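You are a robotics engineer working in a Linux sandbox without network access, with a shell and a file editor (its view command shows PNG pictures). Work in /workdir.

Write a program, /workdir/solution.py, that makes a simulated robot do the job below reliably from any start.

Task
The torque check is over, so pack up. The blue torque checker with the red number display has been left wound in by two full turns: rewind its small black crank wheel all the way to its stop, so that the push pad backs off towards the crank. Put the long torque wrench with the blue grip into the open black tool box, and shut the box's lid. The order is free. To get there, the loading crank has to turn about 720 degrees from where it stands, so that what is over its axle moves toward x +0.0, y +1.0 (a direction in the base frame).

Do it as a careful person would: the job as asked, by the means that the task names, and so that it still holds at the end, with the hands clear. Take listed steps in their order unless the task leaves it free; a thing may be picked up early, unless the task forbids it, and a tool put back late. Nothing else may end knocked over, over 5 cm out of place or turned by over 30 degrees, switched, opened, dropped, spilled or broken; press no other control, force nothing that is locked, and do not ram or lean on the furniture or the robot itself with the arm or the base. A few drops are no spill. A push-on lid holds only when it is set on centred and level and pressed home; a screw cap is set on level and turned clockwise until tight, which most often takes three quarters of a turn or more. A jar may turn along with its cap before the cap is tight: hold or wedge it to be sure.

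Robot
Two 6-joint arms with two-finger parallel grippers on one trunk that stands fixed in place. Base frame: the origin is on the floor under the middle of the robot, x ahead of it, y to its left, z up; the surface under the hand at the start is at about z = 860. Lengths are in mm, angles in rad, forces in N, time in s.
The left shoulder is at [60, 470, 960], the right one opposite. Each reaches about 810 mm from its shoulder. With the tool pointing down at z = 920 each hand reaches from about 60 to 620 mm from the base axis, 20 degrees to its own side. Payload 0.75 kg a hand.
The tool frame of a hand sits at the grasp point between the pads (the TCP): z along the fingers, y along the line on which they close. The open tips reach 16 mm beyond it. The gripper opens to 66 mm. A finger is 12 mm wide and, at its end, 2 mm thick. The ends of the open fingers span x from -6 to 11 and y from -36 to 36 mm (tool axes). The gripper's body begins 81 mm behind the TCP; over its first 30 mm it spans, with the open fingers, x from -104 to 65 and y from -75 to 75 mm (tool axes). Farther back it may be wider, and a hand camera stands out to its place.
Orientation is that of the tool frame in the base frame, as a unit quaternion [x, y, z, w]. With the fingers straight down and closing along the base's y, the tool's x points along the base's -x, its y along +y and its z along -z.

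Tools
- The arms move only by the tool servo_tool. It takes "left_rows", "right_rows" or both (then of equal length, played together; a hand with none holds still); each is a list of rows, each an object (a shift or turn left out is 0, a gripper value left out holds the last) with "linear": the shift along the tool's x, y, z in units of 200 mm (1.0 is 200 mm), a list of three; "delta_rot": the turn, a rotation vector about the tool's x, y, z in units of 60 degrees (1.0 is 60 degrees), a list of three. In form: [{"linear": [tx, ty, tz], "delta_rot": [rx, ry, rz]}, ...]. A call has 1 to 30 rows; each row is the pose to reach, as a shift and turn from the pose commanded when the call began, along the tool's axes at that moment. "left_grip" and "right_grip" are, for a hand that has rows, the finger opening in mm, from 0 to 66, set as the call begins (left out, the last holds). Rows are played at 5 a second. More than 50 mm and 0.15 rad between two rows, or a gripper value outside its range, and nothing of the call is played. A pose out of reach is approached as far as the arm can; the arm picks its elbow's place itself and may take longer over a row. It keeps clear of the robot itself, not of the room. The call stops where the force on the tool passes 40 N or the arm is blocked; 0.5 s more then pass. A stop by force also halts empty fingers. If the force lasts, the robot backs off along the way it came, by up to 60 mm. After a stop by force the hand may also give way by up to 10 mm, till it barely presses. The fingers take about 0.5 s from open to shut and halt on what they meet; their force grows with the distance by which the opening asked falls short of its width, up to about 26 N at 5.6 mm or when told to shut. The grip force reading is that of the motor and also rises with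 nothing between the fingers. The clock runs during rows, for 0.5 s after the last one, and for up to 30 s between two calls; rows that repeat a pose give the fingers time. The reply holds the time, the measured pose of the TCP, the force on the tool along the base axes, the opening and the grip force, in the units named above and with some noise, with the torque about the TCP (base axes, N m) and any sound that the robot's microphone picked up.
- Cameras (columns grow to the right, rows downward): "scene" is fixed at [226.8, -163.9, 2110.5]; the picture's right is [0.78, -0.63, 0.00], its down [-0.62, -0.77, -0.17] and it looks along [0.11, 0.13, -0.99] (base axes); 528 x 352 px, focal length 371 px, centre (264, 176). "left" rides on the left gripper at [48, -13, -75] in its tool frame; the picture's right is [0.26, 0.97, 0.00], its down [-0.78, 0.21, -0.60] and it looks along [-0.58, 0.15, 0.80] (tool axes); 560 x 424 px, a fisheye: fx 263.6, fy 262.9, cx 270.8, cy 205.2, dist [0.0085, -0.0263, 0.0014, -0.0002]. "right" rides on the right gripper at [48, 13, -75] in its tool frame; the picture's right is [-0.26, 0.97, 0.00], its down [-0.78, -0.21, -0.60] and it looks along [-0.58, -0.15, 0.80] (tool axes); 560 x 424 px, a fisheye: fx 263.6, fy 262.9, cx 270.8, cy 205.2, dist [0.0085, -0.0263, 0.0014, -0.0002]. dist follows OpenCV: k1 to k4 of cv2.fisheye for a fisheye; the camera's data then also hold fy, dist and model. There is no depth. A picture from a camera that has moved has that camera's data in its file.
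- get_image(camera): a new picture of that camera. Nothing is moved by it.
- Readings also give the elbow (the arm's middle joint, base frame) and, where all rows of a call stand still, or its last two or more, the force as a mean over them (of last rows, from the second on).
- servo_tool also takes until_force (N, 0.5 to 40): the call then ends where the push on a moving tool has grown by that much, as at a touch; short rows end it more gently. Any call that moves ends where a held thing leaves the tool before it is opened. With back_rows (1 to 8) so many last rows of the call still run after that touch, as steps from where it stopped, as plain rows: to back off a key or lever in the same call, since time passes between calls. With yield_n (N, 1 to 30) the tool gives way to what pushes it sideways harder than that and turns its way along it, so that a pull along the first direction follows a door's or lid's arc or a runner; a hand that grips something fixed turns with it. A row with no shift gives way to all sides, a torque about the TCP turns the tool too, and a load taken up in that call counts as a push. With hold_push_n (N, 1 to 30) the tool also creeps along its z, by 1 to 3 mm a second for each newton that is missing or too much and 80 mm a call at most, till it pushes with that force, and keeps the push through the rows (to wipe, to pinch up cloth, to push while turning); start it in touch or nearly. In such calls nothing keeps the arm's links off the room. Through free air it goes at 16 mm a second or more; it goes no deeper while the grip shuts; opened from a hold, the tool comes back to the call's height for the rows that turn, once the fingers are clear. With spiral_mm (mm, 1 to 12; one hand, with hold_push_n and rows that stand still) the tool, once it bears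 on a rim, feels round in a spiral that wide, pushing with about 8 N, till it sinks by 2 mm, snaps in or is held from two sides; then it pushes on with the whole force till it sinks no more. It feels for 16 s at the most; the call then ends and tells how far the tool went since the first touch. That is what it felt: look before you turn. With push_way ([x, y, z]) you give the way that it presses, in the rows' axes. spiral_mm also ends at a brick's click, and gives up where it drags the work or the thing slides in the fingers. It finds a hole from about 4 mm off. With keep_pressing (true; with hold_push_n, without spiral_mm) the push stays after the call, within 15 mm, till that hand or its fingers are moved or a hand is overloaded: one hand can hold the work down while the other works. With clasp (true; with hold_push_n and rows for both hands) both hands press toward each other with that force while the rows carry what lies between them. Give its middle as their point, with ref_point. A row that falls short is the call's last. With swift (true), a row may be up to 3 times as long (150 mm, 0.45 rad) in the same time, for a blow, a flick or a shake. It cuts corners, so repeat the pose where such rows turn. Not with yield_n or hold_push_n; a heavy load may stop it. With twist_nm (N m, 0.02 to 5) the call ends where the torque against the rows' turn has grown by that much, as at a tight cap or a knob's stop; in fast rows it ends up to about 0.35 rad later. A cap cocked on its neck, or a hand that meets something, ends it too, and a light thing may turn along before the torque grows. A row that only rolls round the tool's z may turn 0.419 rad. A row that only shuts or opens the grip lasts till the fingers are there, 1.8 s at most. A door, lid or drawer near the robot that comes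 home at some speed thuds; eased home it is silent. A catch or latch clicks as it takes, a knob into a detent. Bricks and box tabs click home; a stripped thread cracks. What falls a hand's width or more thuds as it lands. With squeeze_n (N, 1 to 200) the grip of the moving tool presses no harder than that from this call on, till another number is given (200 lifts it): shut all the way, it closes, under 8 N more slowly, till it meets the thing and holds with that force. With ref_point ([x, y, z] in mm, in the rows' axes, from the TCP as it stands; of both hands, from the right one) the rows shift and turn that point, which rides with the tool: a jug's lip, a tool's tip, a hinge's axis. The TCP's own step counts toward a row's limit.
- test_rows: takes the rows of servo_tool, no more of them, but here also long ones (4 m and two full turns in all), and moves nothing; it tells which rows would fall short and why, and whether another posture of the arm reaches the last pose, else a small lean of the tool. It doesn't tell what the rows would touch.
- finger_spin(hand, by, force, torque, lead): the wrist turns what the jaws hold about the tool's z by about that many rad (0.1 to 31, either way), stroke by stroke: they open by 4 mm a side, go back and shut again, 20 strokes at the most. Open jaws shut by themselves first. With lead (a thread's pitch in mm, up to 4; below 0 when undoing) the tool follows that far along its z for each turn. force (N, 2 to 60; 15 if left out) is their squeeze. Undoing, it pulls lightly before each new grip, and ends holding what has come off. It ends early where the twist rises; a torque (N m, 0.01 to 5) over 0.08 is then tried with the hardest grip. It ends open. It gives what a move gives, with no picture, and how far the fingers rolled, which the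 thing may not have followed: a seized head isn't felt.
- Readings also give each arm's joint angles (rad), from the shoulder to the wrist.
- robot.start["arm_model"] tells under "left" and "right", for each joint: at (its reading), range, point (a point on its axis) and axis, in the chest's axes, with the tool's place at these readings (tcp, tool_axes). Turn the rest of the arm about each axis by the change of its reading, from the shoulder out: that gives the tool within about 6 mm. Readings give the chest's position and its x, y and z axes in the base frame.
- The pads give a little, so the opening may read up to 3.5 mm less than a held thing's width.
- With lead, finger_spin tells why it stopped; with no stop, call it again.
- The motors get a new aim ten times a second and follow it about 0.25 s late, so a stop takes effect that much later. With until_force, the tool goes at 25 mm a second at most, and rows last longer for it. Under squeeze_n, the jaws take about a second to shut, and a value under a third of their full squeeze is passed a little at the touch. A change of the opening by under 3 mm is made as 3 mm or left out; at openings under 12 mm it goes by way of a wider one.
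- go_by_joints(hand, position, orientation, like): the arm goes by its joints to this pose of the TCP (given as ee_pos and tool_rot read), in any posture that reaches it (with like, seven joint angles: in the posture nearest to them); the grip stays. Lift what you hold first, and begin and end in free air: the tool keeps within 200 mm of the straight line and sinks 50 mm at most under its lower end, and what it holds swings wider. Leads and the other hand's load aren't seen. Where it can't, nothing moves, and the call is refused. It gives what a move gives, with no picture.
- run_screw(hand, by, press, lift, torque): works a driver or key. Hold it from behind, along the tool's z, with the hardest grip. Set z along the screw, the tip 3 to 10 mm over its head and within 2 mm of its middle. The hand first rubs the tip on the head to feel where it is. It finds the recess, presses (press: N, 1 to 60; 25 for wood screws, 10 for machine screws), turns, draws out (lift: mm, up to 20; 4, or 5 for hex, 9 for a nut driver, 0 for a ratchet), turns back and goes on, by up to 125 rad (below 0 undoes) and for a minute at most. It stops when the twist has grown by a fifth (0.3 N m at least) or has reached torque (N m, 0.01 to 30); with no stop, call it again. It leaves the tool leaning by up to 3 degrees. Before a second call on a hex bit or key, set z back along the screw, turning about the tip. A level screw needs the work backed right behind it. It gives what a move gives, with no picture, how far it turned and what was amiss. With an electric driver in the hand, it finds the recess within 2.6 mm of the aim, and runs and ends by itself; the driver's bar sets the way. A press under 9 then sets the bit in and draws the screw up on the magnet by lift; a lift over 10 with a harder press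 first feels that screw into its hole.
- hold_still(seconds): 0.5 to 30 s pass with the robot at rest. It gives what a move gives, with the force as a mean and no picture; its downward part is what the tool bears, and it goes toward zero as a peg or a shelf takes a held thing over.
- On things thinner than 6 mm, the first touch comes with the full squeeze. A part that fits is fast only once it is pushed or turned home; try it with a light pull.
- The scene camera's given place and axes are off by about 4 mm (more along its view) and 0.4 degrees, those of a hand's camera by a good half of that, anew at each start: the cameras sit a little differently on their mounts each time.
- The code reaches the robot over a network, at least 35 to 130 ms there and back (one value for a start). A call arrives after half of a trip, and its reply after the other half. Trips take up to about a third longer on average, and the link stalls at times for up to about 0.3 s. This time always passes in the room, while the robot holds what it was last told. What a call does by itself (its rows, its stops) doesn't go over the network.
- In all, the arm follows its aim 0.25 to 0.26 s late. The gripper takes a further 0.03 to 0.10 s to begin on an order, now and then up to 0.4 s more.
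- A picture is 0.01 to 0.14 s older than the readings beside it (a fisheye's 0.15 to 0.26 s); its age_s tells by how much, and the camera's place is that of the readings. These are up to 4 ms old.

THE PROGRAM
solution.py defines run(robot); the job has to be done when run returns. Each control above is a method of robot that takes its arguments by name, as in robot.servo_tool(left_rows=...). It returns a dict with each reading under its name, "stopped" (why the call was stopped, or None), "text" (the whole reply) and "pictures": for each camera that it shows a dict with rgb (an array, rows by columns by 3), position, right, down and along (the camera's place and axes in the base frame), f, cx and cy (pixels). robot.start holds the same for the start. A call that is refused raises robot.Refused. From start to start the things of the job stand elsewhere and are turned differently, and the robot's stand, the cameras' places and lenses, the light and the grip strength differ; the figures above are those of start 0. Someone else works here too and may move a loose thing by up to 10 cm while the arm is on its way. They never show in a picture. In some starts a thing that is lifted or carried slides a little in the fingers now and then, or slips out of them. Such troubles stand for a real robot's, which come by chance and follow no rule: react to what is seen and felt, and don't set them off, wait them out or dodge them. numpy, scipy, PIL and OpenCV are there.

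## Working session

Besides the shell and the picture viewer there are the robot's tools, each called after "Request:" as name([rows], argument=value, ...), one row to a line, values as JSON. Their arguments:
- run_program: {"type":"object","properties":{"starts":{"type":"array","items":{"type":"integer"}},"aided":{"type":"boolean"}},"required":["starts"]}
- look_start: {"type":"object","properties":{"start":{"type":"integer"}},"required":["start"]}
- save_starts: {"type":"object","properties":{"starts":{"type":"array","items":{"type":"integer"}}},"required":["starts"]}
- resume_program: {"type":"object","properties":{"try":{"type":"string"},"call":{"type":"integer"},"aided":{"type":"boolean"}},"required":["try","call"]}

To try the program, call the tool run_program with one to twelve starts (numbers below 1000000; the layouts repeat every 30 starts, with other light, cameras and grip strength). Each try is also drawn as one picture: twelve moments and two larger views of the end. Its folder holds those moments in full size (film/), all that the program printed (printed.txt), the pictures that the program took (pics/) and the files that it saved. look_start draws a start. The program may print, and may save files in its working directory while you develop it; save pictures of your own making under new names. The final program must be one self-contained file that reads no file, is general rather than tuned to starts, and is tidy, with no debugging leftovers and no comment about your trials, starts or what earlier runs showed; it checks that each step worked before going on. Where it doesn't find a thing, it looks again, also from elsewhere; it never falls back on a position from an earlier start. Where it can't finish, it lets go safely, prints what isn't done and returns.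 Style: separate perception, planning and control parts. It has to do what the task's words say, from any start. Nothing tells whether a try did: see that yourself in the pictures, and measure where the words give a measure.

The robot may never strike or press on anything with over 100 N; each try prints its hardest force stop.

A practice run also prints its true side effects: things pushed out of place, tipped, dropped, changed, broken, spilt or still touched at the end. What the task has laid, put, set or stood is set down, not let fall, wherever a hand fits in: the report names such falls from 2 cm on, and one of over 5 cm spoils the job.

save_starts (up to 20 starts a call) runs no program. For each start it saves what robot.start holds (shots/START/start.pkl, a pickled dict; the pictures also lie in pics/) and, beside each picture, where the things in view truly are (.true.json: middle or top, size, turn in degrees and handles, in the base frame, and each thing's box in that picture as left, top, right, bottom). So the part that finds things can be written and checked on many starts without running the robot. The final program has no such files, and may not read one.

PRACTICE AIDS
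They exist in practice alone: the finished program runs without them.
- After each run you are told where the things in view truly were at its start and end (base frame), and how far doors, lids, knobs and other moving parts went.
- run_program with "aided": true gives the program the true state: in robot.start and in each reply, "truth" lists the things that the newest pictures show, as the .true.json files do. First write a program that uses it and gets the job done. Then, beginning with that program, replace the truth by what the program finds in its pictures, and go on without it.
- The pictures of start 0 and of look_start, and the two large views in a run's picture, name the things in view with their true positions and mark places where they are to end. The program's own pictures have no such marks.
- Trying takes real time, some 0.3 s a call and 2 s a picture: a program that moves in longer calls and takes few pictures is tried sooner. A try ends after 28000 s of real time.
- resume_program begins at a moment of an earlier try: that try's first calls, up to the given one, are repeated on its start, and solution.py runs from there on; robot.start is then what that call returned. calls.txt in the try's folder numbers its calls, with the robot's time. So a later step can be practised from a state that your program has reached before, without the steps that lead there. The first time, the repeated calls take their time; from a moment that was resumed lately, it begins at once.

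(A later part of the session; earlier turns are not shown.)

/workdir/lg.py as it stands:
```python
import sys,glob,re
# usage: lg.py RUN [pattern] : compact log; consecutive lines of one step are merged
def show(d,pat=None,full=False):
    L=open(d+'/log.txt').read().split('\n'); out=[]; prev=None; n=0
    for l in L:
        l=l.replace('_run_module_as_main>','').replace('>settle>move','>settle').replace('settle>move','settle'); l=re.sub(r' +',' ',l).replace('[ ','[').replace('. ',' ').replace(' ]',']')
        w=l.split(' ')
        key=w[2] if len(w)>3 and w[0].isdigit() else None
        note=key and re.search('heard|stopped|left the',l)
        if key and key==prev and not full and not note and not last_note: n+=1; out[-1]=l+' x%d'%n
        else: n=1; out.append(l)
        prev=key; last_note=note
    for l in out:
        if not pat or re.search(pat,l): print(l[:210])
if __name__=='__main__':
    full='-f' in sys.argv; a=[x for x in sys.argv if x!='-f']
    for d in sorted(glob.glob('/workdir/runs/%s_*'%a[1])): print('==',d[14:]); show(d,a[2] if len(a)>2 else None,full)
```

Request:
run_program(starts=[5,6,7,39,45,47], aided=true)

```text
start 5: the program ran to its end; ended at 727 s after 338 calls; force stops 8, the hardest at 40 N; side effects: wrench was dropped, not set down; torque wrench was let fall 14 cm into its place; picture: runs/020_start5/film.png
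truly, at the start (base frame, mm): loading crank middle [558.0, 420.0, 919.0], turned to 720.0 degrees (shut 0.0, open 1080.0); torque wrench middle [514.0, -233.0, 873.0], turned -168.0 degrees; tool box middle [464.0, 134.0, 921.0], turned -103.0 degrees; tool box lid middle [634.0, 94.0, 1077.0], turned to 105.0 degrees (shut 0.0, open 105.0); tool battery middle [600.0, -341.0, 892.0], turned -90.0 degrees; red rag middle [503.0, -701.0, 861.0], its own corners [[374.0, -638.0, 861.0], [436.0, -825.0, 862.0], [625.0, -763.0, 861.0], [563.0, -576.0, 861.0]], 100% lying open; torque checker push pad middle [674.0, 420.0, 919.0], slid to -0.0 (shut 0.0, open 26.0)
truly, at the end (base frame, mm): loading crank middle [558.0, 420.0, 919.0], turned to -0.0 degrees (shut 0.0, open 1080.0); torque wrench middle [512.0, 120.0, 878.0], turned -111.0 degrees; tool box middle [464.0, 134.0, 922.0], turned -103.0 degrees; tool box lid middle [634.0, 93.0, 1077.0], turned to 105.0 degrees (shut 0.0, open 105.0); torque checker screw nut middle [618.0, 420.0, 919.0], slid to -0.0 (shut -1.0, open 37.0); tool battery middle [600.0, -341.0, 892.0], turned -90.0 degrees; torque checker push pad middle [650.0, 420.0, 919.0], slid to -0.0 (shut 0.0, open 26.0); red rag middle [503.0, -701.0, 861.0], its own corners [[374.0, -638.0, 861.0], [436.0, -825.0, 862.0], [625.0, -763.0, 861.0], [563.0, -576.0, 861.0]], 100% lying open
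truly, parts that move: loading crank turns from 0 (shut) to 1080 (open) degrees: 720 at the start, -0 to 720 on the way, -0 at the end; tool box lid turns from 0 (shut) to 105 (open) degrees: 105 at the start, 105 to 105 on the way, 105 at the end; torque checker push pad slides from 0 (shut) to 26 (open) mm: -0 at the start, -0 to -0 on the way, -0 at the end; twelve millimetre brass bolt drawer slides from 0 (shut) to 126 (open) mm: 0 at the start, 0 to 0 on the way, 0 at the end; thirty millimetre black bolt drawer slides from 0 (shut) to 126 (open) mm: 0 at the start, 0 to 0 on the way, 0 at the end; twelve millimetre black bolt drawer slides from 0 (shut) to 126 (open) mm: 0 at the start, 0 to 0 on the way, 0 at the end; thirty millimetre stainless bolt drawer slides from 0 (shut) to 126 (open) mm: 0 at the start, 0 to 0 on the way, 0 at the end; thirty-five millimetre black bolt drawer slides from 0 (shut) to 126 (open) mm: 0 at the start, 0 to 0 on the way, 0 at the end
Trouble: the right arm was stopped: stopped in row 15 (right hand): the force on the tool passed its limit at 40 N (the readings are from after the stop); the commanded pose is now the measured one
Trouble: the right arm was stopped: stopped in row 14 (right hand): the force on the tool passed its limit at 40 N (the readings are from after the stop); the commanded pose is now the measured one
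Trouble: there is no free way for the arm
Trouble: there is no free way for the arm
Trouble: there is no free way for the arm
Trouble: there is no free way for the arm
Trouble: there is no free way for the arm
Trouble: there is no free way for the arm
Trouble: there is no free way for the arm
Trouble: there is no free way for the arm
Not done: the wrench is not laid in the box; the lid of the box is not shut and latched

start 6: the program ran to its end; ended at 1950 s after 900 calls; force stops 50, the hardest at 40 N; side effects: none; picture: runs/020_start6/film.png
truly, at the start (base frame, mm): loading crank middle [508.0, 420.0, 919.0], turned to 720.0 degrees (shut 0.0, open 1080.0); torque wrench middle [480.0, -184.0, 873.0], turned -176.0 degrees; tool box middle [404.0, 151.0, 921.0], turned -101.0 degrees; tool box lid middle [575.0, 118.0, 1077.0], turned to 105.0 degrees (shut 0.0, open 105.0); torque checker push pad middle [624.0, 420.0, 919.0], slid to -0.0 (shut 0.0, open 26.0); red rag middle [453.0, -701.0, 861.0], its own corners [[324.0, -638.0, 861.0], [386.0, -825.0, 862.0], [575.0, -763.0, 861.0], [513.0, -576.0, 861.0]], 100% lying open; tool battery middle [550.0, -281.0, 892.0], turned -90.0 degrees
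truly, at the end (base frame, mm): loading crank middle [508.0, 420.0, 919.0], turned to -0.0 degrees (shut 0.0, open 1080.0); torque wrench middle [504.0, -137.0, 873.0], turned -168.0 degrees; tool box middle [404.0, 151.0, 921.0], turned -101.0 degrees; tool box lid middle [575.0, 118.0, 1077.0], turned to 105.0 degrees (shut 0.0, open 105.0); torque checker screw nut middle [568.0, 420.0, 919.0], slid to -0.0 (shut -1.0, open 37.0); torque checker push pad middle [600.0, 420.0, 919.0], slid to -0.0 (shut 0.0, open 26.0); red rag middle [453.0, -701.0, 861.0], its own corners [[324.0, -638.0, 861.0], [386.0, -825.0, 862.0], [575.0, -763.0, 861.0], [513.0, -576.0, 861.0]], 100% lying open; tool battery middle [550.0, -281.0, 892.0], turned -90.0 degrees
truly, parts that move: loading crank turns from 0 (shut) to 1080 (open) degrees: 720 at the start, -0 to 720 on the way, -0 at the end; tool box lid turns from 0 (shut) to 105 (open) degrees: 105 at the start, 105 to 105 on the way, 105 at the end; torque checker push pad slides from 0 (shut) to 26 (open) mm: -0 at the start, -0 to -0 on the way, -0 at the end; thirty millimetre black bolt drawer slides from 0 (shut) to 126 (open) mm: 0 at the start, 0 to 0 on the way, 0 at the end; twelve millimetre black bolt drawer slides from 0 (shut) to 126 (open) mm: 0 at the start, 0 to 0 on the way, 0 at the end; twelve millimetre brass bolt drawer slides from 0 (shut) to 126 (open) mm: 0 at the start, 0 to 0 on the way, 0 at the end; thirty millimetre stainless bolt drawer slides from 0 (shut) to 126 (open) mm: 0 at the start, 0 to 0 on the way, 0 at the end; battery charger power switch turns from 0 (shut) to 90 (open) degrees: 0 at the start, 0 to 0 on the way, 0 at the end
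Trouble: the wrench is not where it was
Trouble: the wrench's shaft is not in the fingers
Trouble: the right arm was stopped: stopped in row 16 (right hand): the force on the tool passed its limit at 40 N (the readings are from after the stop); the commanded pose is now the measured one
Trouble: the right arm was stopped: stopped in row 14 (right hand): the force on the tool passed its limit at 40 N (the readings are from after the stop); the commanded pose is now the measured one
Trouble: the right arm was stopped: stopped in row 18 (right hand): the force on the tool passed its limit at 40 N (the readings are from after the stop); the commanded pose is now the measured one
Trouble: the right arm was stopped: stopped in row 18 (right hand): the force on the tool passed its limit at 40 N (the readings are from after the stop); the commanded pose is now the measured one
Trouble: the wrench's shaft is not in the fingers
Trouble: the right arm was stopped: stopped in row 16 (right hand): the force on the tool passed its limit at 40 N (the readings are from after the stop); the commanded pose is now the measured one
Trouble: the right arm was stopped: stopped in row 18 (right hand): the force on the tool passed its limit at 40 N (the readings are from after the stop); the commanded pose is now the measured one
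Trouble: the right arm was stopped: stopped in row 14 (right hand): the force on the tool passed its limit at 40 N (the readings are from after the stop); the commanded pose is now the measured one
Trouble: the right arm was stopped: stopped in row 18 (right hand): the force on the tool passed its limit at 40 N (the readings are from after the stop); the commanded pose is now the measured one
Not done: the wrench is not laid in the box; the lid of the box is not shut and latched

start 7: the program ran to its end; ended at 451 s after 229 calls; force stops 0; side effects: none; picture: runs/020_start7/film.png
truly, at the start (base frame, mm): loading crank middle [508.0, 420.0, 919.0], turned to 720.0 degrees (shut 0.0, open 1080.0); torque wrench middle [465.0, -382.0, 873.0], turned 166.0 degrees; tool box middle [395.0, -60.0, 921.0], turned -97.0 degrees; tool box lid middle [568.0, -81.0, 1077.0], turned to 105.0 degrees (shut 0.0, open 105.0); tool battery middle [550.0, -490.0, 892.0], turned -90.0 degrees; torque checker push pad middle [624.0, 420.0, 919.0], slid to -0.0 (shut 0.0, open 26.0); red rag middle [453.0, -701.0, 861.0], its own corners [[324.0, -638.0, 861.0], [386.0, -825.0, 862.0], [575.0, -763.0, 861.0], [513.0, -576.0, 861.0]], 100% lying open
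truly, at the end (base frame, mm): loading crank middle [508.0, 420.0, 919.0], turned to 0.0 degrees (shut 0.0, open 1080.0); tool box middle [395.0, -60.0, 922.0], turned -97.0 degrees; tool box lid middle [394.0, -60.0, 1027.0], turned to -0.0 degrees (shut 0.0, open 105.0); torque checker screw nut middle [569.0, 420.0, 919.0], slid to 0.0 (shut -1.0, open 37.0); tool battery middle [550.0, -490.0, 892.0], turned -90.0 degrees; torque checker push pad middle [600.0, 420.0, 919.0], slid to -0.0 (shut 0.0, open 26.0); red rag middle [453.0, -701.0, 861.0], its own corners [[324.0, -638.0, 861.0], [386.0, -825.0, 862.0], [575.0, -763.0, 861.0], [513.0, -576.0, 861.0]], 100% lying open
truly, parts that move: loading crank turns from 0 (shut) to 1080 (open) degrees: 720 at the start, -0 to 720 on the way, 0 at the end; tool box lid turns from 0 (shut) to 105 (open) degrees: 105 at the start, -0 to 105 on the way, -0 at the end; torque checker push pad slides from 0 (shut) to 26 (open) mm: -0 at the start, -0 to -0 on the way, -0 at the end; thirty millimetre black bolt drawer slides from 0 (shut) to 126 (open) mm: 0 at the start, 0 to 0 on the way, 0 at the end; twelve millimetre black bolt drawer slides from 0 (shut) to 126 (open) mm: 0 at the start, 0 to 0 on the way, 0 at the end; thirty-five millimetre black bolt drawer slides from 0 (shut) to 126 (open) mm: 0 at the start, 0 to 0 on the way, 0 at the end; sixteen millimetre black bolt drawer slides from 0 (shut) to 126 (open) mm: 0 at the start, 0 to 0 on the way, 0 at the end; twelve millimetre brass bolt drawer slides from 0 (shut) to 126 (open) mm: 0 at the start, 0 to 0 on the way, 0 at the end
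All done.

start 39: the program ran to its end; ended at 748 s after 384 calls; force stops 0; side effects: none; picture: runs/020_start39/film.png
truly, at the start (base frame, mm): loading crank middle [458.0, 420.0, 919.0], turned to 720.0 degrees (shut 0.0, open 1080.0); torque wrench middle [441.0, -108.0, 873.0], turned 177.0 degrees; tool box middle [383.0, 160.0, 921.0], turned 82.0 degrees; tool box lid middle [210.0, 183.0, 1077.0], turned to 105.0 degrees (shut 0.0, open 105.0); torque checker push pad middle [574.0, 420.0, 919.0], slid to -0.0 (shut 0.0, open 26.0); red rag middle [403.0, -701.0, 861.0], its own corners [[274.0, -638.0, 861.0], [336.0, -825.0, 862.0], [525.0, -763.0, 861.0], [463.0, -576.0, 861.0]], 100% lying open; tool battery middle [500.0, -238.0, 892.0], turned -90.0 degrees
truly, at the end (base frame, mm): loading crank middle [458.0, 420.0, 919.0], turned to -0.0 degrees (shut 0.0, open 1080.0); tool box middle [382.0, 160.0, 922.0], turned 82.0 degrees; tool box lid middle [383.0, 160.0, 1027.0], turned to -0.0 degrees (shut 0.0, open 105.0); torque checker screw nut middle [518.0, 420.0, 919.0], slid to -0.0 (shut -1.0, open 37.0); torque checker push pad middle [550.0, 420.0, 919.0], slid to -0.0 (shut 0.0, open 26.0); red rag middle [403.0, -701.0, 861.0], its own corners [[274.0, -638.0, 861.0], [336.0, -825.0, 862.0], [525.0, -763.0, 861.0], [463.0, -576.0, 861.0]], 100% lying open; tool battery middle [500.0, -238.0, 892.0], turned -90.0 degrees
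truly, parts that move: loading crank turns from 0 (shut) to 1080 (open) degrees: 720 at the start, -0 to 720 on the way, -0 at the end; tool box lid turns from 0 (shut) to 105 (open) degrees: 105 at the start, -0 to 105 on the way, -0 at the end; torque checker push pad slides from 0 (shut) to 26 (open) mm: -0 at the start, -0 to -0 on the way, -0 at the end; battery charger power switch turns from 0 (shut) to 90 (open) degrees: 0 at the start, 0 to 0 on the way, 0 at the end; twelve millimetre black bolt drawer slides from 0 (shut) to 126 (open) mm: 0 at the start, 0 to 0 on the way, 0 at the end; twelve millimetre brass bolt drawer slides from 0 (shut) to 126 (open) mm: 0 at the start, 0 to 0 on the way, 0 at the end; thirty millimetre stainless bolt drawer slides from 0 (shut) to 126 (open) mm: 0 at the start, 0 to 0 on the way, 0 at the end; sixteen millimetre black bolt drawer slides from 0 (shut) to 126 (open) mm: 0 at the start, 0 to 0 on the way, 0 at the end
Trouble: the wrench is not where it was
Trouble: the right arm was stopped: stopped in row 10 (right hand): the held thing left the tool; the commanded pose is now the measured one
All done.

start 45: the program ran to its end; ended at 510 s after 243 calls; force stops 0; side effects: none; picture: runs/020_start45/film.png
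truly, at the start (base frame, mm): loading crank middle [508.0, 470.0, 919.0], turned to 720.0 degrees (shut 0.0, open 1080.0); torque wrench middle [515.0, -184.0, 873.0], turned -13.0 degrees; tool box middle [431.0, 106.0, 921.0], turned -98.0 degrees; tool box lid middle [604.0, 82.0, 1077.0], turned to 105.0 degrees (shut 0.0, open 105.0); red rag middle [453.0, -651.0, 861.0], its own corners [[324.0, -588.0, 861.0], [386.0, -775.0, 862.0], [575.0, -713.0, 861.0], [513.0, -526.0, 861.0]], 100% lying open; tool battery middle [550.0, -299.0, 892.0], turned -90.0 degrees; torque checker push pad middle [624.0, 470.0, 919.0], slid to -0.0 (shut 0.0, open 26.0)
truly, at the end (base frame, mm): loading crank middle [508.0, 470.0, 919.0], turned to 0.0 degrees (shut 0.0, open 1080.0); torque wrench middle [431.0, 98.0, 877.0], turned 82.0 degrees; tool box middle [431.0, 106.0, 922.0], turned -98.0 degrees; tool box lid middle [430.0, 106.0, 1027.0], turned to -0.0 degrees (shut 0.0, open 105.0); torque checker screw nut middle [569.0, 470.0, 919.0], slid to 0.0 (shut -1.0, open 37.0); torque checker push pad middle [600.0, 470.0, 919.0], slid to -0.0 (shut 0.0, open 26.0); red rag middle [453.0, -651.0, 861.0], its own corners [[324.0, -588.0, 861.0], [386.0, -775.0, 862.0], [575.0, -713.0, 861.0], [513.0, -526.0, 861.0]], 100% lying open; tool battery middle [550.0, -299.0, 892.0], turned -90.0 degrees
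truly, parts that move: loading crank turns from 0 (shut) to 1080 (open) degrees: 720 at the start, -0 to 720 on the way, 0 at the end; tool box lid turns from 0 (shut) to 105 (open) degrees: 105 at the start, -0 to 105 on the way, -0 at the end; torque checker push pad slides from 0 (shut) to 26 (open) mm: -0 at the start, -0 to -0 on the way, -0 at the end; twelve millimetre black bolt drawer slides from 0 (shut) to 126 (open) mm: 0 at the start, 0 to 0 on the way, 0 at the end; thirty millimetre black bolt drawer slides from 0 (shut) to 126 (open) mm: 0 at the start, 0 to 0 on the way, 0 at the end; thirty millimetre stainless bolt drawer slides from 0 (shut) to 126 (open) mm: 0 at the start, 0 to 0 on the way, 0 at the end; sixteen millimetre black bolt drawer slides from 0 (shut) to 126 (open) mm: 0 at the start, 0 to 0 on the way, 0 at the end; thirty-five millimetre black bolt drawer slides from 0 (shut) to 126 (open) mm: 0 at the start, 0 to 0 on the way, 0 at the end
Trouble: the wrench is not where it was
All done.

start 47: the program ran to its end; ended at 511 s after 238 calls; force stops 0; side effects: none; picture: runs/020_start47/film.png
truly, at the start (base frame, mm): loading crank middle [508.0, 420.0, 919.0], turned to 720.0 degrees (shut 0.0, open 1080.0); torque wrench middle [410.0, -280.0, 873.0], turned -76.0 degrees; tool box middle [388.0, 107.0, 921.0], turned 85.0 degrees; tool box lid middle [214.0, 122.0, 1077.0], turned to 105.0 degrees (shut 0.0, open 105.0); tool battery middle [501.0, -400.0, 892.0], turned -90.0 degrees; torque checker push pad middle [624.0, 420.0, 919.0], slid to -0.0 (shut 0.0, open 26.0); red rag middle [453.0, -701.0, 861.0], its own corners [[324.0, -638.0, 861.0], [386.0, -825.0, 862.0], [575.0, -763.0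, 861.0], [513.0, -576.0, 861.0]], 100% lying open
truly, at the end (base frame, mm): loading crank middle [508.0, 420.0, 919.0], turned to 0.0 degrees (shut 0.0, open 1080.0); tool box middle [388.0, 107.0, 922.0], turned 85.0 degrees; tool box lid middle [389.0, 107.0, 1027.0], turned to -0.0 degrees (shut 0.0, open 105.0); tool battery middle [501.0, -400.0, 892.0], turned -90.0 degrees; torque checker screw nut middle [569.0, 420.0, 919.0], slid to 0.0 (shut -1.0, open 37.0); torque checker push pad middle [600.0, 420.0, 919.0], slid to -0.0 (shut 0.0, open 26.0); red rag middle [453.0, -701.0, 861.0], its own corners [[324.0, -638.0, 861.0], [386.0, -825.0, 862.0], [575.0, -763.0, 861.0], [513.0, -576.0, 861.0]], 100% lying open
truly, parts that move: loading crank turns from 0 (shut) to 1080 (open) degrees: 720 at the start, -0 to 720 on the way, 0 at the end; tool box lid turns from 0 (shut) to 105 (open) degrees: 105 at the start, -0 to 105 on the way, -0 at the end; torque checker push pad slides from 0 (shut) to 26 (open) mm: -0 at the start, -0 to -0 on the way, -0 at the end; battery charger power switch turns from 0 (shut) to 90 (open) degrees: 0 at the start, 0 to 0 on the way, 0 at the end; twelve millimetre brass bolt drawer slides from 0 (shut) to 126 (open) mm: 0 at the start, 0 to 0 on the way, 0 at the end; thirty millimetre black bolt drawer slides from 0 (shut) to 126 (open) mm: 0 at the start, 0 to 0 on the way, 0 at the end; sixteen millimetre brass bolt drawer slides from 0 (shut) to 126 (open) mm: 0 at the start, 0 to 0 on the way, 0 at the end; twelve millimetre black bolt drawer slides from 0 (shut) to 126 (open) mm: 0 at the start, 0 to 0 on the way, 0 at the end
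All done.
```

```bash
cd /workdir; f(){ python lg.py 020 . | awk -v s=020_start$1 -v a=$2 -v b=$3 '/==/{p=($2==s)} $1+0>0{t=$1+0} p&&t>=a&&t<=b' | grep -v 'find_\|pinch\|regrip\|come_down\|approach' | sed 's/B\[.*L105.0//; s/(right hand).*//' | cut -c1-150; }; f 6 100 400 | head -40; echo; f 5 60 480 | head -60
```

```text
160 r lift>move 10 [479.8 -184 976.6] o15.5 F [1 1 -14] e1.54 W[484, -170, 976] -178/1 p1 
 # held_wrench_droop 0 w58 q0.12 [-9 -1.32 -0.22 0.04]
178 r carry_over_box>travel>travel 75 [402 144.6 1076.6] o15.5 F [-18 -23 -11] e0.56 W[396, 161, 1074] -102/18 p17 
181 r travel>settle 1 [400.7 145.3 1078.3] o15.5 F [5 7 -10] e0.55 W[395, 162, 1075] -102/18 p17  x3
 # held_wrench_slide -3.816988822313739 w54 q0.70 [-3.82 -9.91 0 0 0]
185 r lay_in_box 50 [400.3 145.3 1078.7] o15.5 F [-3 -4 -3] e0.55 W[395, 161, 1076] -102/18 p18  stopped in row 3 
188 r lay_in_box 77 [400.8 145.8 1059.1] o15.5 F [-4 -4 -2] e0.63 W[395, 162, 1056] -102/18 p18  stopped in row 9 
191 r lay_in_box 112 [400.9 145.4 1044.8] o15.5 F [-7 -9 -4] e0.68 W[395, 161, 1041] -102/18 p17  stopped in row 12 
194 r lay_in_box 123 [401 145.5 1034.2] o15.5 F [-2 -3 -3] e0.72 W[395, 162, 1031] -102/18 p18  stopped in row 16 
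205 r lay_in_box>back_out 46 [401 145.5 1088.4] o15.5 F [-6 -8 -14] e0.55 W[395, 162, 1086] -102/19 p19 
!! Trouble: the right arm was stopped: stopped in row 16 
207 r put_back>travel>travel 182 [401 143.1 1080.2] o15.5 F [-6 -8 -5] e0.57 W[396, 159, 1077] -103/18 p18  stopped in row 8 
211 r put_back>travel>travel 186 [398.4 138.6 1063.6] o15.5 F [-18 -24 -11] e0.61 W[393, 155, 1060] -104/15 p15  stopped in row 14 
214 r put_back>travel>travel 185 [398.5 134.9 1048.5] o15.5 F [-2 -1 -1] e0.64 W[393, 151, 1045] -105/13 p13  stopped in row 13 
217 r put_back>travel>travel 184 [397.3 129.5 1032.6] o15.5 F [3 5 2] e0.67 W[392, 145, 1028] -106/10 p10  stopped in row 14 
!! Trouble: the right arm was stopped: stopped in row 14 
221 r put_back>travel>travel 186 [394.2 126.5 1022.4] o15.5 F [-5 -5 -3] e0.69 W[389, 142, 1018] -108/9 p8  stopped in row 16 
263 r put_back>travel>travel 186 [478.3 -183.4 1000.3] o15.5 F [-11 -9 -4] e1.55 W[482, -170, 1000] -178/4 p3 
266 r travel>settle 1 [479.5 -183.7 987.7] o15.5 F [-8 -10 -5] e1.55 W[483, -170, 987] -178/2 p2  x3
269 r put_back>move 13 [479.8 -183.6 895.5] o15.5 F [1 2 2] e1.67 W[481, -168, 892] -177/1 p1 
275 r put_back>set_down>touch_down 1 [483.5 -183 876.7] o15.5 F [-4 -1 9] e1.68 W[483, -167, 873] -177/0 p0  x7
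276 r set_down>touch_down>relax 2 [483.3 -182.5 876.7] o15.5 F [-6 -6 -4] e1.68 W[483, -166, 873] -177/0 p0 
277 r put_back>set_down>grip 4 [484.4 -181 878.9] o39.7 F [-2 -2 -3] e1.68 W[483, -166, 873] -177/0 p0 
280 r put_back>move 11 [481.9 -185.4 992] o39.7 F [2 0 -9] e1.54 W[483, -166, 873] -177/0 p0 
288 r go_home>travel>travel 32 [295.7 -474.6 1162.2] o39.7 F [3 2 -6] e1.39 W[483, -166, 873] -177/0 p0 
289 r travel>settle 2 [297.3 -475.7 1160.5] o39.7 F [-4 0 -4] e1.39 W[483, -166, 873] -177/0 p0 
 # plan_pick 9 right z[-0.64 0 -0.77] x[0.8 -0 -0.6]
307 r travel>settle 1 [473.6 -162.2 986.5] o49.6 F [0 1 3] e1.47 W[483, -166, 873] -177/0 p0  x2
 # sight_lying_wrench [481.9 -179.8 873] -179.2 w53 q0.40 [-2.61 14.33 0 -0.07 -0.08]
389 r lift>move 11 [481 -172.8 977.4] o15.5 F [2 2 -14] e1.51 W[485, -159, 977] -177/1 p1 
 # held_wrench_droop -2 w61 q0.22 [-13.3 -0.2 -5.72 -0.03]

 # sight_lying_wrench [584.3 -184.5 873] -166.8 w29 q0.66 [13.2 6.26 0 -0.01 0.15]
112 r slide>move 8 [496.1 -207.3 875.1] o23.5 F [-22 -12 0] e1.10 W[630, -177, 873] -167/0 p0  x2
113 r slide>leave>grip 4 [497.8 -207.7 875.7] o40.6 F [-14 -8 1] e1.09 W[630, -177, 873] -167/0 p0 
115 r slide>leave>move 7 [497.7 -208.9 933.1] o40.6 F [-2 0 -10] e0.99 W[630, -177, 873] -167/0 p0 
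126 r go_home>travel>travel 47 [297 -469.7 1160.4] o40.6 F [12 1 10] e1.40 W[630, -177, 873] -167/0 p0 
 # plan_pick -7 right z[-0.64 0 -0.77] x[0.8 -0 -0.6]
 # plan_sliding -1 ('right', array([91.4, 0 , 3.8]), array([-0.3, 0 , -0.9]), array([43.2, -12.6, 0]))
 # sight_lying_wrench [629.9 -176.7 873] -167.5 w71 q0.50 [1.72 1.35 0 -0.02 -0.04]
174 r slide>move 10 [585.1 -201.9 877.2] o24.9 F [-23 -11 0] e1.00 W[672, -184, 874] -167/3 p0  x2
175 r slide>leave>grip 4 [587.5 -203.4 877.9] o40.0 F [-17 -9 -1] e0.99 W[672, -185, 873] -167/0 p0 
178 r slide>leave>move 11 [588.4 -203.5 931.3] o40.0 F [-3 -1 -10] e0.88 W[672, -185, 873] -167/0 p0 
187 r go_home>travel>travel 38 [299.6 -467.5 1160.2] o40.0 F [11 1 10] e1.39 W[672, -185, 873] -167/0 p0 
 # plan_pick -6 right z[-0.71 0 -0.71] x[0.7 -0 -0.7]
 # plan_sliding -1 ('right', array([91.4, 0 , 3.8]), array([-0.3, 0 , -0.9]), array([-43.3, 12.3, 0]))
 # sight_lying_wrench [673.3 -183.2 873] -165.8 w45 q0.47 [-2.49 -0.73 0 0 -0.04]
293 r lift>move 16 [659.6 -183.4 964.2] o15.4 F [-1 -2 -15] e0.86 W[670, -187, 961] -166/1 p1 
 # held_wrench_droop -0 w67 q0.21 [-24.19 5.31 -7.15 -0]
312 r carry_over_box>travel>travel 84 [464.6 134.7 1076.5] o15.4 F [-21 -26 -8] e0.55 W[474, 137, 1085] -106/27 p24 
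315 r travel>settle 1 [466.1 134.7 1080.6] o15.4 F [15 18 -5] e0.54 W[476, 137, 1090] -106/27 p25  x3
 # held_wrench_slide -1.7647831213490397 w42 q0.81 [-1.76 9.73 0 -0.04 0]
320 r lay_in_box 48 [465.1 133.3 1068.7] o15.4 F [-22 -26 -12] e0.58 W[475, 136, 1077] -106/27 p24  stopped in row 4 
322 r lay_in_box 70 [464.7 135.3 1063] o15.4 F [-4 -6 -3] e0.62 W[476, 137, 1072] -106/28 p25  stopped in row 8 
325 r lay_in_box 104 [465.1 133.8 1048.1] o15.4 F [-12 -15 -5] e0.67 W[477, 135, 1057] -106/27 p25  stopped in row 12 
329 r lay_in_box 115 [463.7 133.1 1036.6] o15.4 F [-13 -13 -4] e0.72 W[476, 135, 1045] -106/28 p25  stopped in row 15 
338 r lay_in_box>back_out 41 [465 134.7 1086.5] o15.4 F [-8 -7 -13] e0.55 W[476, 136, 1096] -106/28 p26 
!! Trouble: the right arm was stopped: stopped in row 15 
340 r put_back>travel>travel 229 [467.1 131.2 1083.3] o15.4 F [-7 -7 -5] e0.56 W[477, 134, 1092] -106/28 p25  stopped in row 7 
343 r put_back>travel>travel 235 [469.5 124.7 1067.1] o15.4 F [4 4 1] e0.58 W[480, 127, 1075] -107/25 p22  stopped in row 13 
346 r put_back>travel>travel 234 [469.9 118.5 1052.8] o15.4 F [3 6 2] e0.61 W[480, 122, 1060] -107/22 p20  stopped in row 13 
350 r put_back>travel>travel 233 [471 111.4 1036.8] o15.4 F [7 8 3] e0.64 W[480, 115, 1044] -108/19 p17  stopped in row 14 
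!! Trouble: the right arm was stopped: stopped in row 14 
!! Trouble: there is no free way for the arm
!! Trouble: there is no free way for the arm
!! Trouble: there is no free way for the arm
!! Trouble: there is no free way for the arm
!! Trouble: there is no free way for the arm
!! Trouble: there is no free way for the arm
!! Trouble: there is no free way for the arm
!! Trouble: there is no free way for the arm
364 r give_up>set_down>touch_down 3 [471.1 111.4 1015.8] o15.4 F [9 9 2] e0.72 W[482, 114, 1023] -108/20 p18  x8
366 r set_down>touch_down>relax 7 [470.3 111.6 1014.3] o15.4 F [4 4 -9] e0.73 W[482, 114, 1022] -109/20 p18 
368 r give_up>set_down>grip 4 [470.8 110.8 1022.6] o40.3 F [7 6 -6] e0.73 W[512, 120, 878] -111/90 p1 
369 r give_up>leave>grip 4 [470.8 110.6 1023.7] o40.3 F [7 7 -6] e0.73 W[512, 120, 878] -111/90 p1 
379 r give_up>leave>move 47 [468.8 106.6 1110.3] o40.3 F [-21 -24 -10] e0.53 W[512, 120, 878] -111/90 p1 
419 r go_home>travel>travel 179 [288.7 -470.2 1164.5] o40.3 F [12 1 10] e1.42 W[512, 120, 878] -111/90 p1 
421 r travel>settle 2 [297.5 -471.1 1159.8] o40.3 F [-10 -2 -14] e1.40 W[512, 120, 878] -111/90 p1  x2
 # plan_cranking 26 left [20 90.]
428 l sight>grip 4 [300.1 469.6 1158] o66.1 F [0 0 1] e1.39 W[512, 120, 878] -111/90 p1 
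432 l sight>travel>travel 16 [536.8 460.3 1031.5] o66.1 F [-19 -1 -6] e1.11 C0.0 peg[24.5 -10.5 87.5]
 # sight_crank [567 416.2 910.2] a0 true [570.0, 420.0, 915.0] w186 q0.49 [567.04 416.21 910.23 -0.02 0.07 0.06 -0.05]
438 l stroke>grip 4 [539.7 460.9 1031.4] o0.0 F [-16 -1 -7] e1.10 C0.0 peg[27.9 -10.6 87]
442 l stroke>travel>travel 14 [507.3 412.6 1011.9] o0.0 F [20 1 4] e1.32 C0.0 peg[-28.2 -9.9 58.2]
444 l stroke>settle 7 [517.7 388.6 947] o0.0 F [4 1 6] e1.42 C0.0 peg[-28.7 -10.8 -12]
450 l stroke>drive 3 [520.2 435.1 922.5] o0.0 F [3 1 9] e1.46 C82.3 peg[-19.7 -7.1 -3.3] x5
451 l stroke>relax 1 [520 434.9 922.1] o0.0 F [-3 -1 -3] e1.46 C82.5 peg[-19.7 -7.4 -3.7]
452 l stroke>move 6 [508.6 458.8 986.2] o0.0 F [0 -1 -10] e1.38 C82.5 peg[-19.5 -6.6 65.7]
454 l sight>grip 4 [509 459.7 987.7] o66.1 F [4 1 -6] e1.38 C82.5 peg[-18.8 -5.7 67.4]
457 l sight>travel>travel 13 [536.3 460.9 1033.1] o66.1 F [-20 -2 -8] e1.10 C82.5 peg[27.3 32.7 105.4]
 # sight_crank [566.4 416.6 911.2] a82 true [570.0, 420.0, 915.0] w186 q0.49 [566.39 416.6 911.16 -0.02 0.07 0.06 -0.06]
464 l stroke>grip 4 [537.3 461.7 1033.8] o36.0 F [-15 -2 -5] e1.09 C82.5 peg[29 31.5 106.1]
```

```bash
cd /workdir; cat dev/x_fr.py; python lg.py 014 . -f | sed 's/B\[.*L105.0//; s/(right hand).*//' | cut -c1-130 | tail -60
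```

```text
def run(robot):
    arm=Arm(robot,'right'); kin=arm.kin
    arm.bias=np.array([0,-0.012,0,0,0,0.])
    P=shifted(arm.pose,25*Z); R=P[:3,:3]
    def rad_dir(P):
        w=P[:3,3]-P[:3,2]*kin.hand-kin.shoulder; return unit(w)
    d=rad_dir(P); P=shifted(P,-14*d)
    q0=kin.joints(P); print('bend',kin.elbow_bend(q0), 'inner', kin.elbow_bend(kin.joints(shifted(P,-30*d))))
    def go(goal,js):
        n=0
        for _ in range(6):
            qs=joint_line(arm.joints,kin.joints(goal),js)
            ok=arm.attempt(kin.pose(qs)); R=arm.reading
            print(' js %.3f'%js,len(qs),'ok' if ok else R['stopped'][:17],'e%.2f'%kin.elbow_bend(arm.joints),arm.short_of(goal).round(),np.round(R['right_force']),'t%.0f'%R['time_s'])
            if ok: break
    go(shifted(P,-30*d),0.01)
    for js in (0.005,0.01,0.02,0.035,0.05):
        print('out'); go(shifted(P,8*d),js)
        print('in'); go(shifted(P,-30*d),js)
== 014_start6
!! bend 0.6774773892243799 inner 0.9307667680326231
65 r go 30 [399.1 138.3 1069.6] o15.5 F [-9 -11 -7] e0.65 W[395, 164, 1069] -102/15  stopped in row 3 
!! js 0.010 30 stopped in row 3 e0.65 [-24 -32 13.] [-9 -11 -7.] t65
67 r go 29 [395 135.2 1046.9] o15.5 F [-13 -17 -8] e0.71 W[391, 161, 1045] -101/12  stopped in row 7 
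!! js 0.010 29 stopped in row 7 e0.71 [-19 -29 35.] [-13 -17 -8.] t67
72 r go 23 [377.4 108.3 1070.5] o15.5 F [17 23 -3] e0.93 W[374, 134, 1069] -101/14 
!! js 0.010 23 ok e0.93 [-2 -2 12.] [17 23 -3.] t72
!! out
88 r go 67 [395.9 133.9 1099.1] o15.5 F [-19 -25 -14] e0.58 W[393, 160, 1099] -102/14 
!! js 0.005 67 ok e0.58 [-0 1 -1.] [-19 -25 -14.] t88
!! in
104 r go 70 [376.6 107.4 1069.5] o15.5 F [18 23 -1] e0.93 W[373, 133, 1068] -101/13 
!! js 0.005 70 ok e0.93 [-1 -1 13.] [18 23 -1.] t104
!! out
112 r go 35 [397.2 133.7 1098.8] o15.5 F [-18 -26 -14] e0.58 W[394, 160, 1098] -102/14 
!! js 0.010 35 ok e0.58 [-2 1 -1.] [-18 -26 -14.] t112
!! in
121 r go 36 [376.8 107.3 1069.8] o15.5 F [18 23 -3] e0.93 W[373, 133, 1068] -101/13 
!! js 0.010 36 ok e0.93 [-1 -1 13.] [18 23 -3.] t121
!! out
125 r go 17 [395.7 134.2 1098.3] o15.5 F [-19 -24 -13] e0.58 W[392, 160, 1098] -101/14 
!! js 0.020 17 ok e0.58 [-0 0 -1.] [-19 -24 -13.] t125
!! in
129 r go 18 [376.1 107.2 1069.8] o15.5 F [17 24 -1] e0.94 W[372, 133, 1068] -101/13 
!! js 0.020 18 ok e0.94 [-1 -1 13.] [17 24 -1.] t129
!! out
132 r go 10 [395.6 133.4 1099] o15.5 F [-19 -24 -13] e0.58 W[392, 160, 1098] -101/14 
!! js 0.035 10 ok e0.58 [0 1 -1.] [-19 -24 -13.] t132
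!! in
133 r go 10 [392.9 131.2 1068.2] o15.5 F [-15 -21 -12] e0.67 W[389, 157, 1066] -101/11  stopped in row 4 
!! js 0.035 10 stopped in row 4 e0.67 [-17 -25 14.] [-15 -21 -12.] t133
134 r go 8 [390.6 127.8 1041.8] o15.5 F [-15 -19 -9] e0.74 W[387, 154, 1039] -101/9  stopped in row 4 
!! js 0.035 8 stopped in row 4 e0.74 [-15 -22 41.] [-15 -19 -9.] t134
135 r go 6 [387.8 124.4 1021.2] o15.5 F [-6 -7 -5] e0.81 W[384, 150, 1018] -101/7  stopped in row 4 
!! js 0.035 6 stopped in row 4 e0.81 [-12 -18 61.] [-6 -7 -5.] t135
137 r go 5 [385.1 120.1 1004.5] o15.5 F [-14 -17 -8] e0.85 W[381, 146, 1000] -101/6  stopped in row 4 
!! js 0.035 5 stopped in row 4 e0.85 [-10 -14 78.] [-14 -17 -8.] t137
138 r go 5 [383.3 117.9 996.2] o15.5 F [-6 -5 -4] e0.88 W[380, 144, 992] -101/5  stopped in row 4 
!! js 0.035 5 stopped in row 4 e0.88 [-8 -12 86.] [-6 -5 -4.] t138
139 r go 5 [381.4 115.3 989.7] o15.5 F [-8 -12 -6] e0.91 W[378, 141, 985] -101/5  stopped in row 4 
!! js 0.035 5 stopped in row 4 e0.91 [-6 -9 93.] [-8 -12 -6.] t139
!! out
141 r go 7 [395.8 133.5 1099.3] o15.5 F [-18 -24 -13] e0.58 W[393, 160, 1098] -101/14 
!! js 0.050 7 ok e0.58 [-0 1 -2.] [-18 -24 -13.] t141
!! in
142 r go 7 [394.3 130.9 1064.7] o15.5 F [-13 -18 -9] e0.67 W[391, 157, 1063] -101/11  stopped in row 4 
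!! js 0.050 7 stopped in row 4 e0.67 [-19 -25 18.] [-13 -18 -9.] t142
144 r go 6 [390.7 127.5 1039.2] o15.5 F [-16 -20 -10] e0.75 W[387, 153, 1036] -101/9  stopped in row 4 
!! js 0.050 6 stopped in row 4 e0.75 [-15 -21 43.] [-16 -20 -10.] t144
145 r go 4 [386.8 123.2 1014.5] o15.5 F [-14 -19 -8] e0.82 W[383, 149, 1011] -101/7  stopped in row 3 
!! js 0.050 4 stopped in row 3 e0.82 [-11 -17 68.] [-14 -19 -8.] t145
146 r go 4 [384 119.6 999.8] o15.5 F [-13 -17 -7] e0.86 W[380, 145, 996] -101/6  stopped in row 3 
!! js 0.050 4 stopped in row 3 e0.86 [-8 -14 83.] [-13 -17 -7.] t146
147 r go 4 [382.2 116.3 989] o15.5 F [-12 -17 -6] e0.90 W[378, 142, 984] -101/5  stopped in row 3 
!! js 0.050 4 stopped in row 3 e0.90 [-7 -10 93.] [-12 -17 -6.] t147
149 r go 4 [382.6 115.7 987.5] o15.5 F [-1 2 -1] e0.91 W[379, 141, 983] -101/5  stopped in row 3 
!! js 0.050 4 stopped in row 3 e0.91 [-7 -10 95.] [-1 2 -1.] t149
```

```bash
cd /workdir; wc -l src/*.py; cat src/g_arm.py
```

```text
   93 src/a_geometry.py
  110 src/b_things.py
  245 src/c_perception.py
  132 src/cc_models.py
  156 src/cd_finders.py
  195 src/d_planning.py
  192 src/e_plan_jobs.py
  142 src/g_arm.py
  431 src/h_task.py
 1696 total


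# ======================================================================================
# Control
# ======================================================================================

NO_LOAD = np.empty((0, 4))


class Arm:
    """Drives one arm. The soft joints trail their command, so each command leads by that lag."""
    LAG = np.array([0.003, 0.018, 0.010, 0.005, 0.005, 0.005])
    ROWS_PER_CALL = 30
    STRETCHED = 1.0

    def __init__(self, robot, side):
        self.robot, self.side = robot, side
        self.kin = Kinematics(robot.start["arm_model"][side], np.array(robot.start["chest position"]))
        self.reading = robot.start
        self.home = self.commanded = self.pose
        self.sense = np.zeros(6)
        self.bias = np.array([0, -0.010, 0, 0, 0, 0])
        self.clicks, self.haste = 0, 1.0
        self.load = NO_LOAD

    @property
    def pose(self):
        rotation = Rotation.from_quat(self.reading[self.side + "_tool_rot"]).as_matrix()
        return frame(self.reading[self.side + "_ee_pos"], rotation)

    @property
    def joints(self):
        return self.kin.joints(self.pose)

    @property
    def opening(self):
        return self.reading[self.side + "_opening"]

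    def short_of(self, goal):
        return goal[:3, 3] - self.pose[:3, 3]

    def _play(self, commands, **options):
        """Sends commanded poses as rows. Returns False if the robot stopped the move."""
        for first in range(0, len(commands), self.ROWS_PER_CALL):
            part = commands[first:first + self.ROWS_PER_CALL]
            rows = [{"linear": (step[:3, 3] / 200).tolist(),
                     "delta_rot": (rotation_vector(step[:3, :3]) / rad(60)).tolist()}
                    for step in np.linalg.inv(self.commanded) @ np.array(part)]
            self.reading = self.robot.servo_tool(**{self.side + "_rows": rows}, **options)
            self.clicks += "click" in self.reading["text"]
            self.commanded = part[-1]
            if self.reading["stopped"]:
                self.commanded, self.sense = self.pose, np.zeros(6)
                return False
        return True

    def attempt(self, poses):
        """Takes the tool through the poses, one row each. Returns False if the robot stopped it."""
        before, commands = self.joints, [self.commanded]
        for q in self.kin.joints(np.array(poses)):
            self.sense = np.clip(self.sense + (q - before) / 0.004, -1, 1)
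            before = q
            for command in self.paced(commands[-1], q + self.LAG * self.sense + self.bias):
                commands += list(pose_line(commands[-1], command, 45, 0.14))
        return self._play(commands[1:])

    def paced(self, start, goal):
        """Poses from a start pose to goal joints. At long reach the joints' drag reads as a force, so it goes slowly."""
        q = self.kin.joints(start)
        pace = self.haste * np.interp(self.kin.elbow_bend(np.array([q, goal])).min(), (0.95, 1.35), (0.016, 0.08))
        return self.kin.pose(np.linspace(q, goal, 2 + int(np.abs(goal - q)[1:3].max() / pace))[1:])

    def follow(self, poses):
        """Takes the tool through free air. At long reach friction alone reads as a force, so it goes on after a stop."""
        poses, stalls = np.array(poses), 0
        while not self.attempt(poses):
            rest = self.rest_of(poses)
            stalls += len(rest) > len(poses) - 2
            by_friction = "force" in self.reading["stopped"] and self.kin.elbow_bend(self.joints) < self.STRETCHED
            if stalls > 3 or not by_friction:
                raise Trouble(f"the {self.side} arm was stopped: {self.reading['stopped']}")
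            poses, self.haste = rest, max(0.3, 0.6 * self.haste)

    def rest_of(self, poses):
        """The poses of a way that still lie ahead of the arm."""
        nearest = np.argmin(np.abs((self.kin.joints(poses) - self.joints) * SWAY).sum(1))
        return poses[min(nearest + 1, len(poses) - 1):]

    def back_out(self, way):
        """Goes back along a way, from as far as the tool has got."""
        self.follow(self.rest_of(way[::-1]))

    def move(self, goal, step=20):
        self.follow(pose_line(self.pose, goal, step))

    def settle(self, goal, step=20, within=3):
        """Moves straight to a goal in free air and corrects what the joints fall short."""
        for _ in range(3):
            if np.linalg.norm(self.short_of(goal)) < within:
                break
            self.move(goal, step)
            if np.linalg.norm(self.short_of(goal)) > 28:
                raise Trouble(f"the {self.side} arm is held back")
            self.bias = np.clip(self.bias + 0.6 * (self.kin.joints(goal) - self.joints), -0.04, 0.04)

    def travel(self, goal, solids):
        """Goes to a goal by a way on which the arm and its load keep clear of the solids."""
        hand = np.vstack([hand_spheres(self.opening, tips=True), self.load])
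        self.follow(self.kin.pose(plan_route(self.kin, self.joints, self.kin.joints(goal), hand, solids)))
        self.settle(goal, within=7)

    def drive(self, path, piece=12, most_lead=17):
        """Drives a load along a closely spaced path, leading as far as it takes. Returns False if the load resists."""
        places, here, lead = path[:, :3, 3], 0, 0.0
        for _ in range(len(path) // 3 + 4):
            goal = min(here + piece, len(path) - 1)
            way = unit(places[goal] - places[here])
            went = self.attempt(shifted(path[np.linspace(here, goal, 4).astype(int)[1:]], lead * way))
            reached = np.argmin(np.linalg.norm(places - self.pose[:3, 3], axis=1))
            if reached > len(path) - 4:
                return True
            if not went or (lead == most_lead and reached < here + 2):
                break
            here, lead = reached, np.clip(lead + 0.7 * self.short_of(path[goal]) @ way, 0, most_lead)
        return False

    def touch_down(self, start, reach):
        """Lowers the tool from `start` in small steps until it stops following, and lets it rest there."""
        for depth in np.arange(4, reach + 1, 4):
            goal, before = shifted(start, -depth * Z), self.pose
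            if self.attempt([goal]) and self.short_of(before)[2] < 1.7 and self.short_of(goal)[2] < -6:
                break
        self.relax()

    def relax(self):
        """Stops pressing: commands the pose that the tool has."""
        self.sense = np.zeros(6)
        self.attempt([self.pose])

    def grip(self, opening, squeeze=200):
        self.load = NO_LOAD
        self._play([self.commanded] * 4, **{self.side + "_grip": opening, "squeeze_n": squeeze})
```

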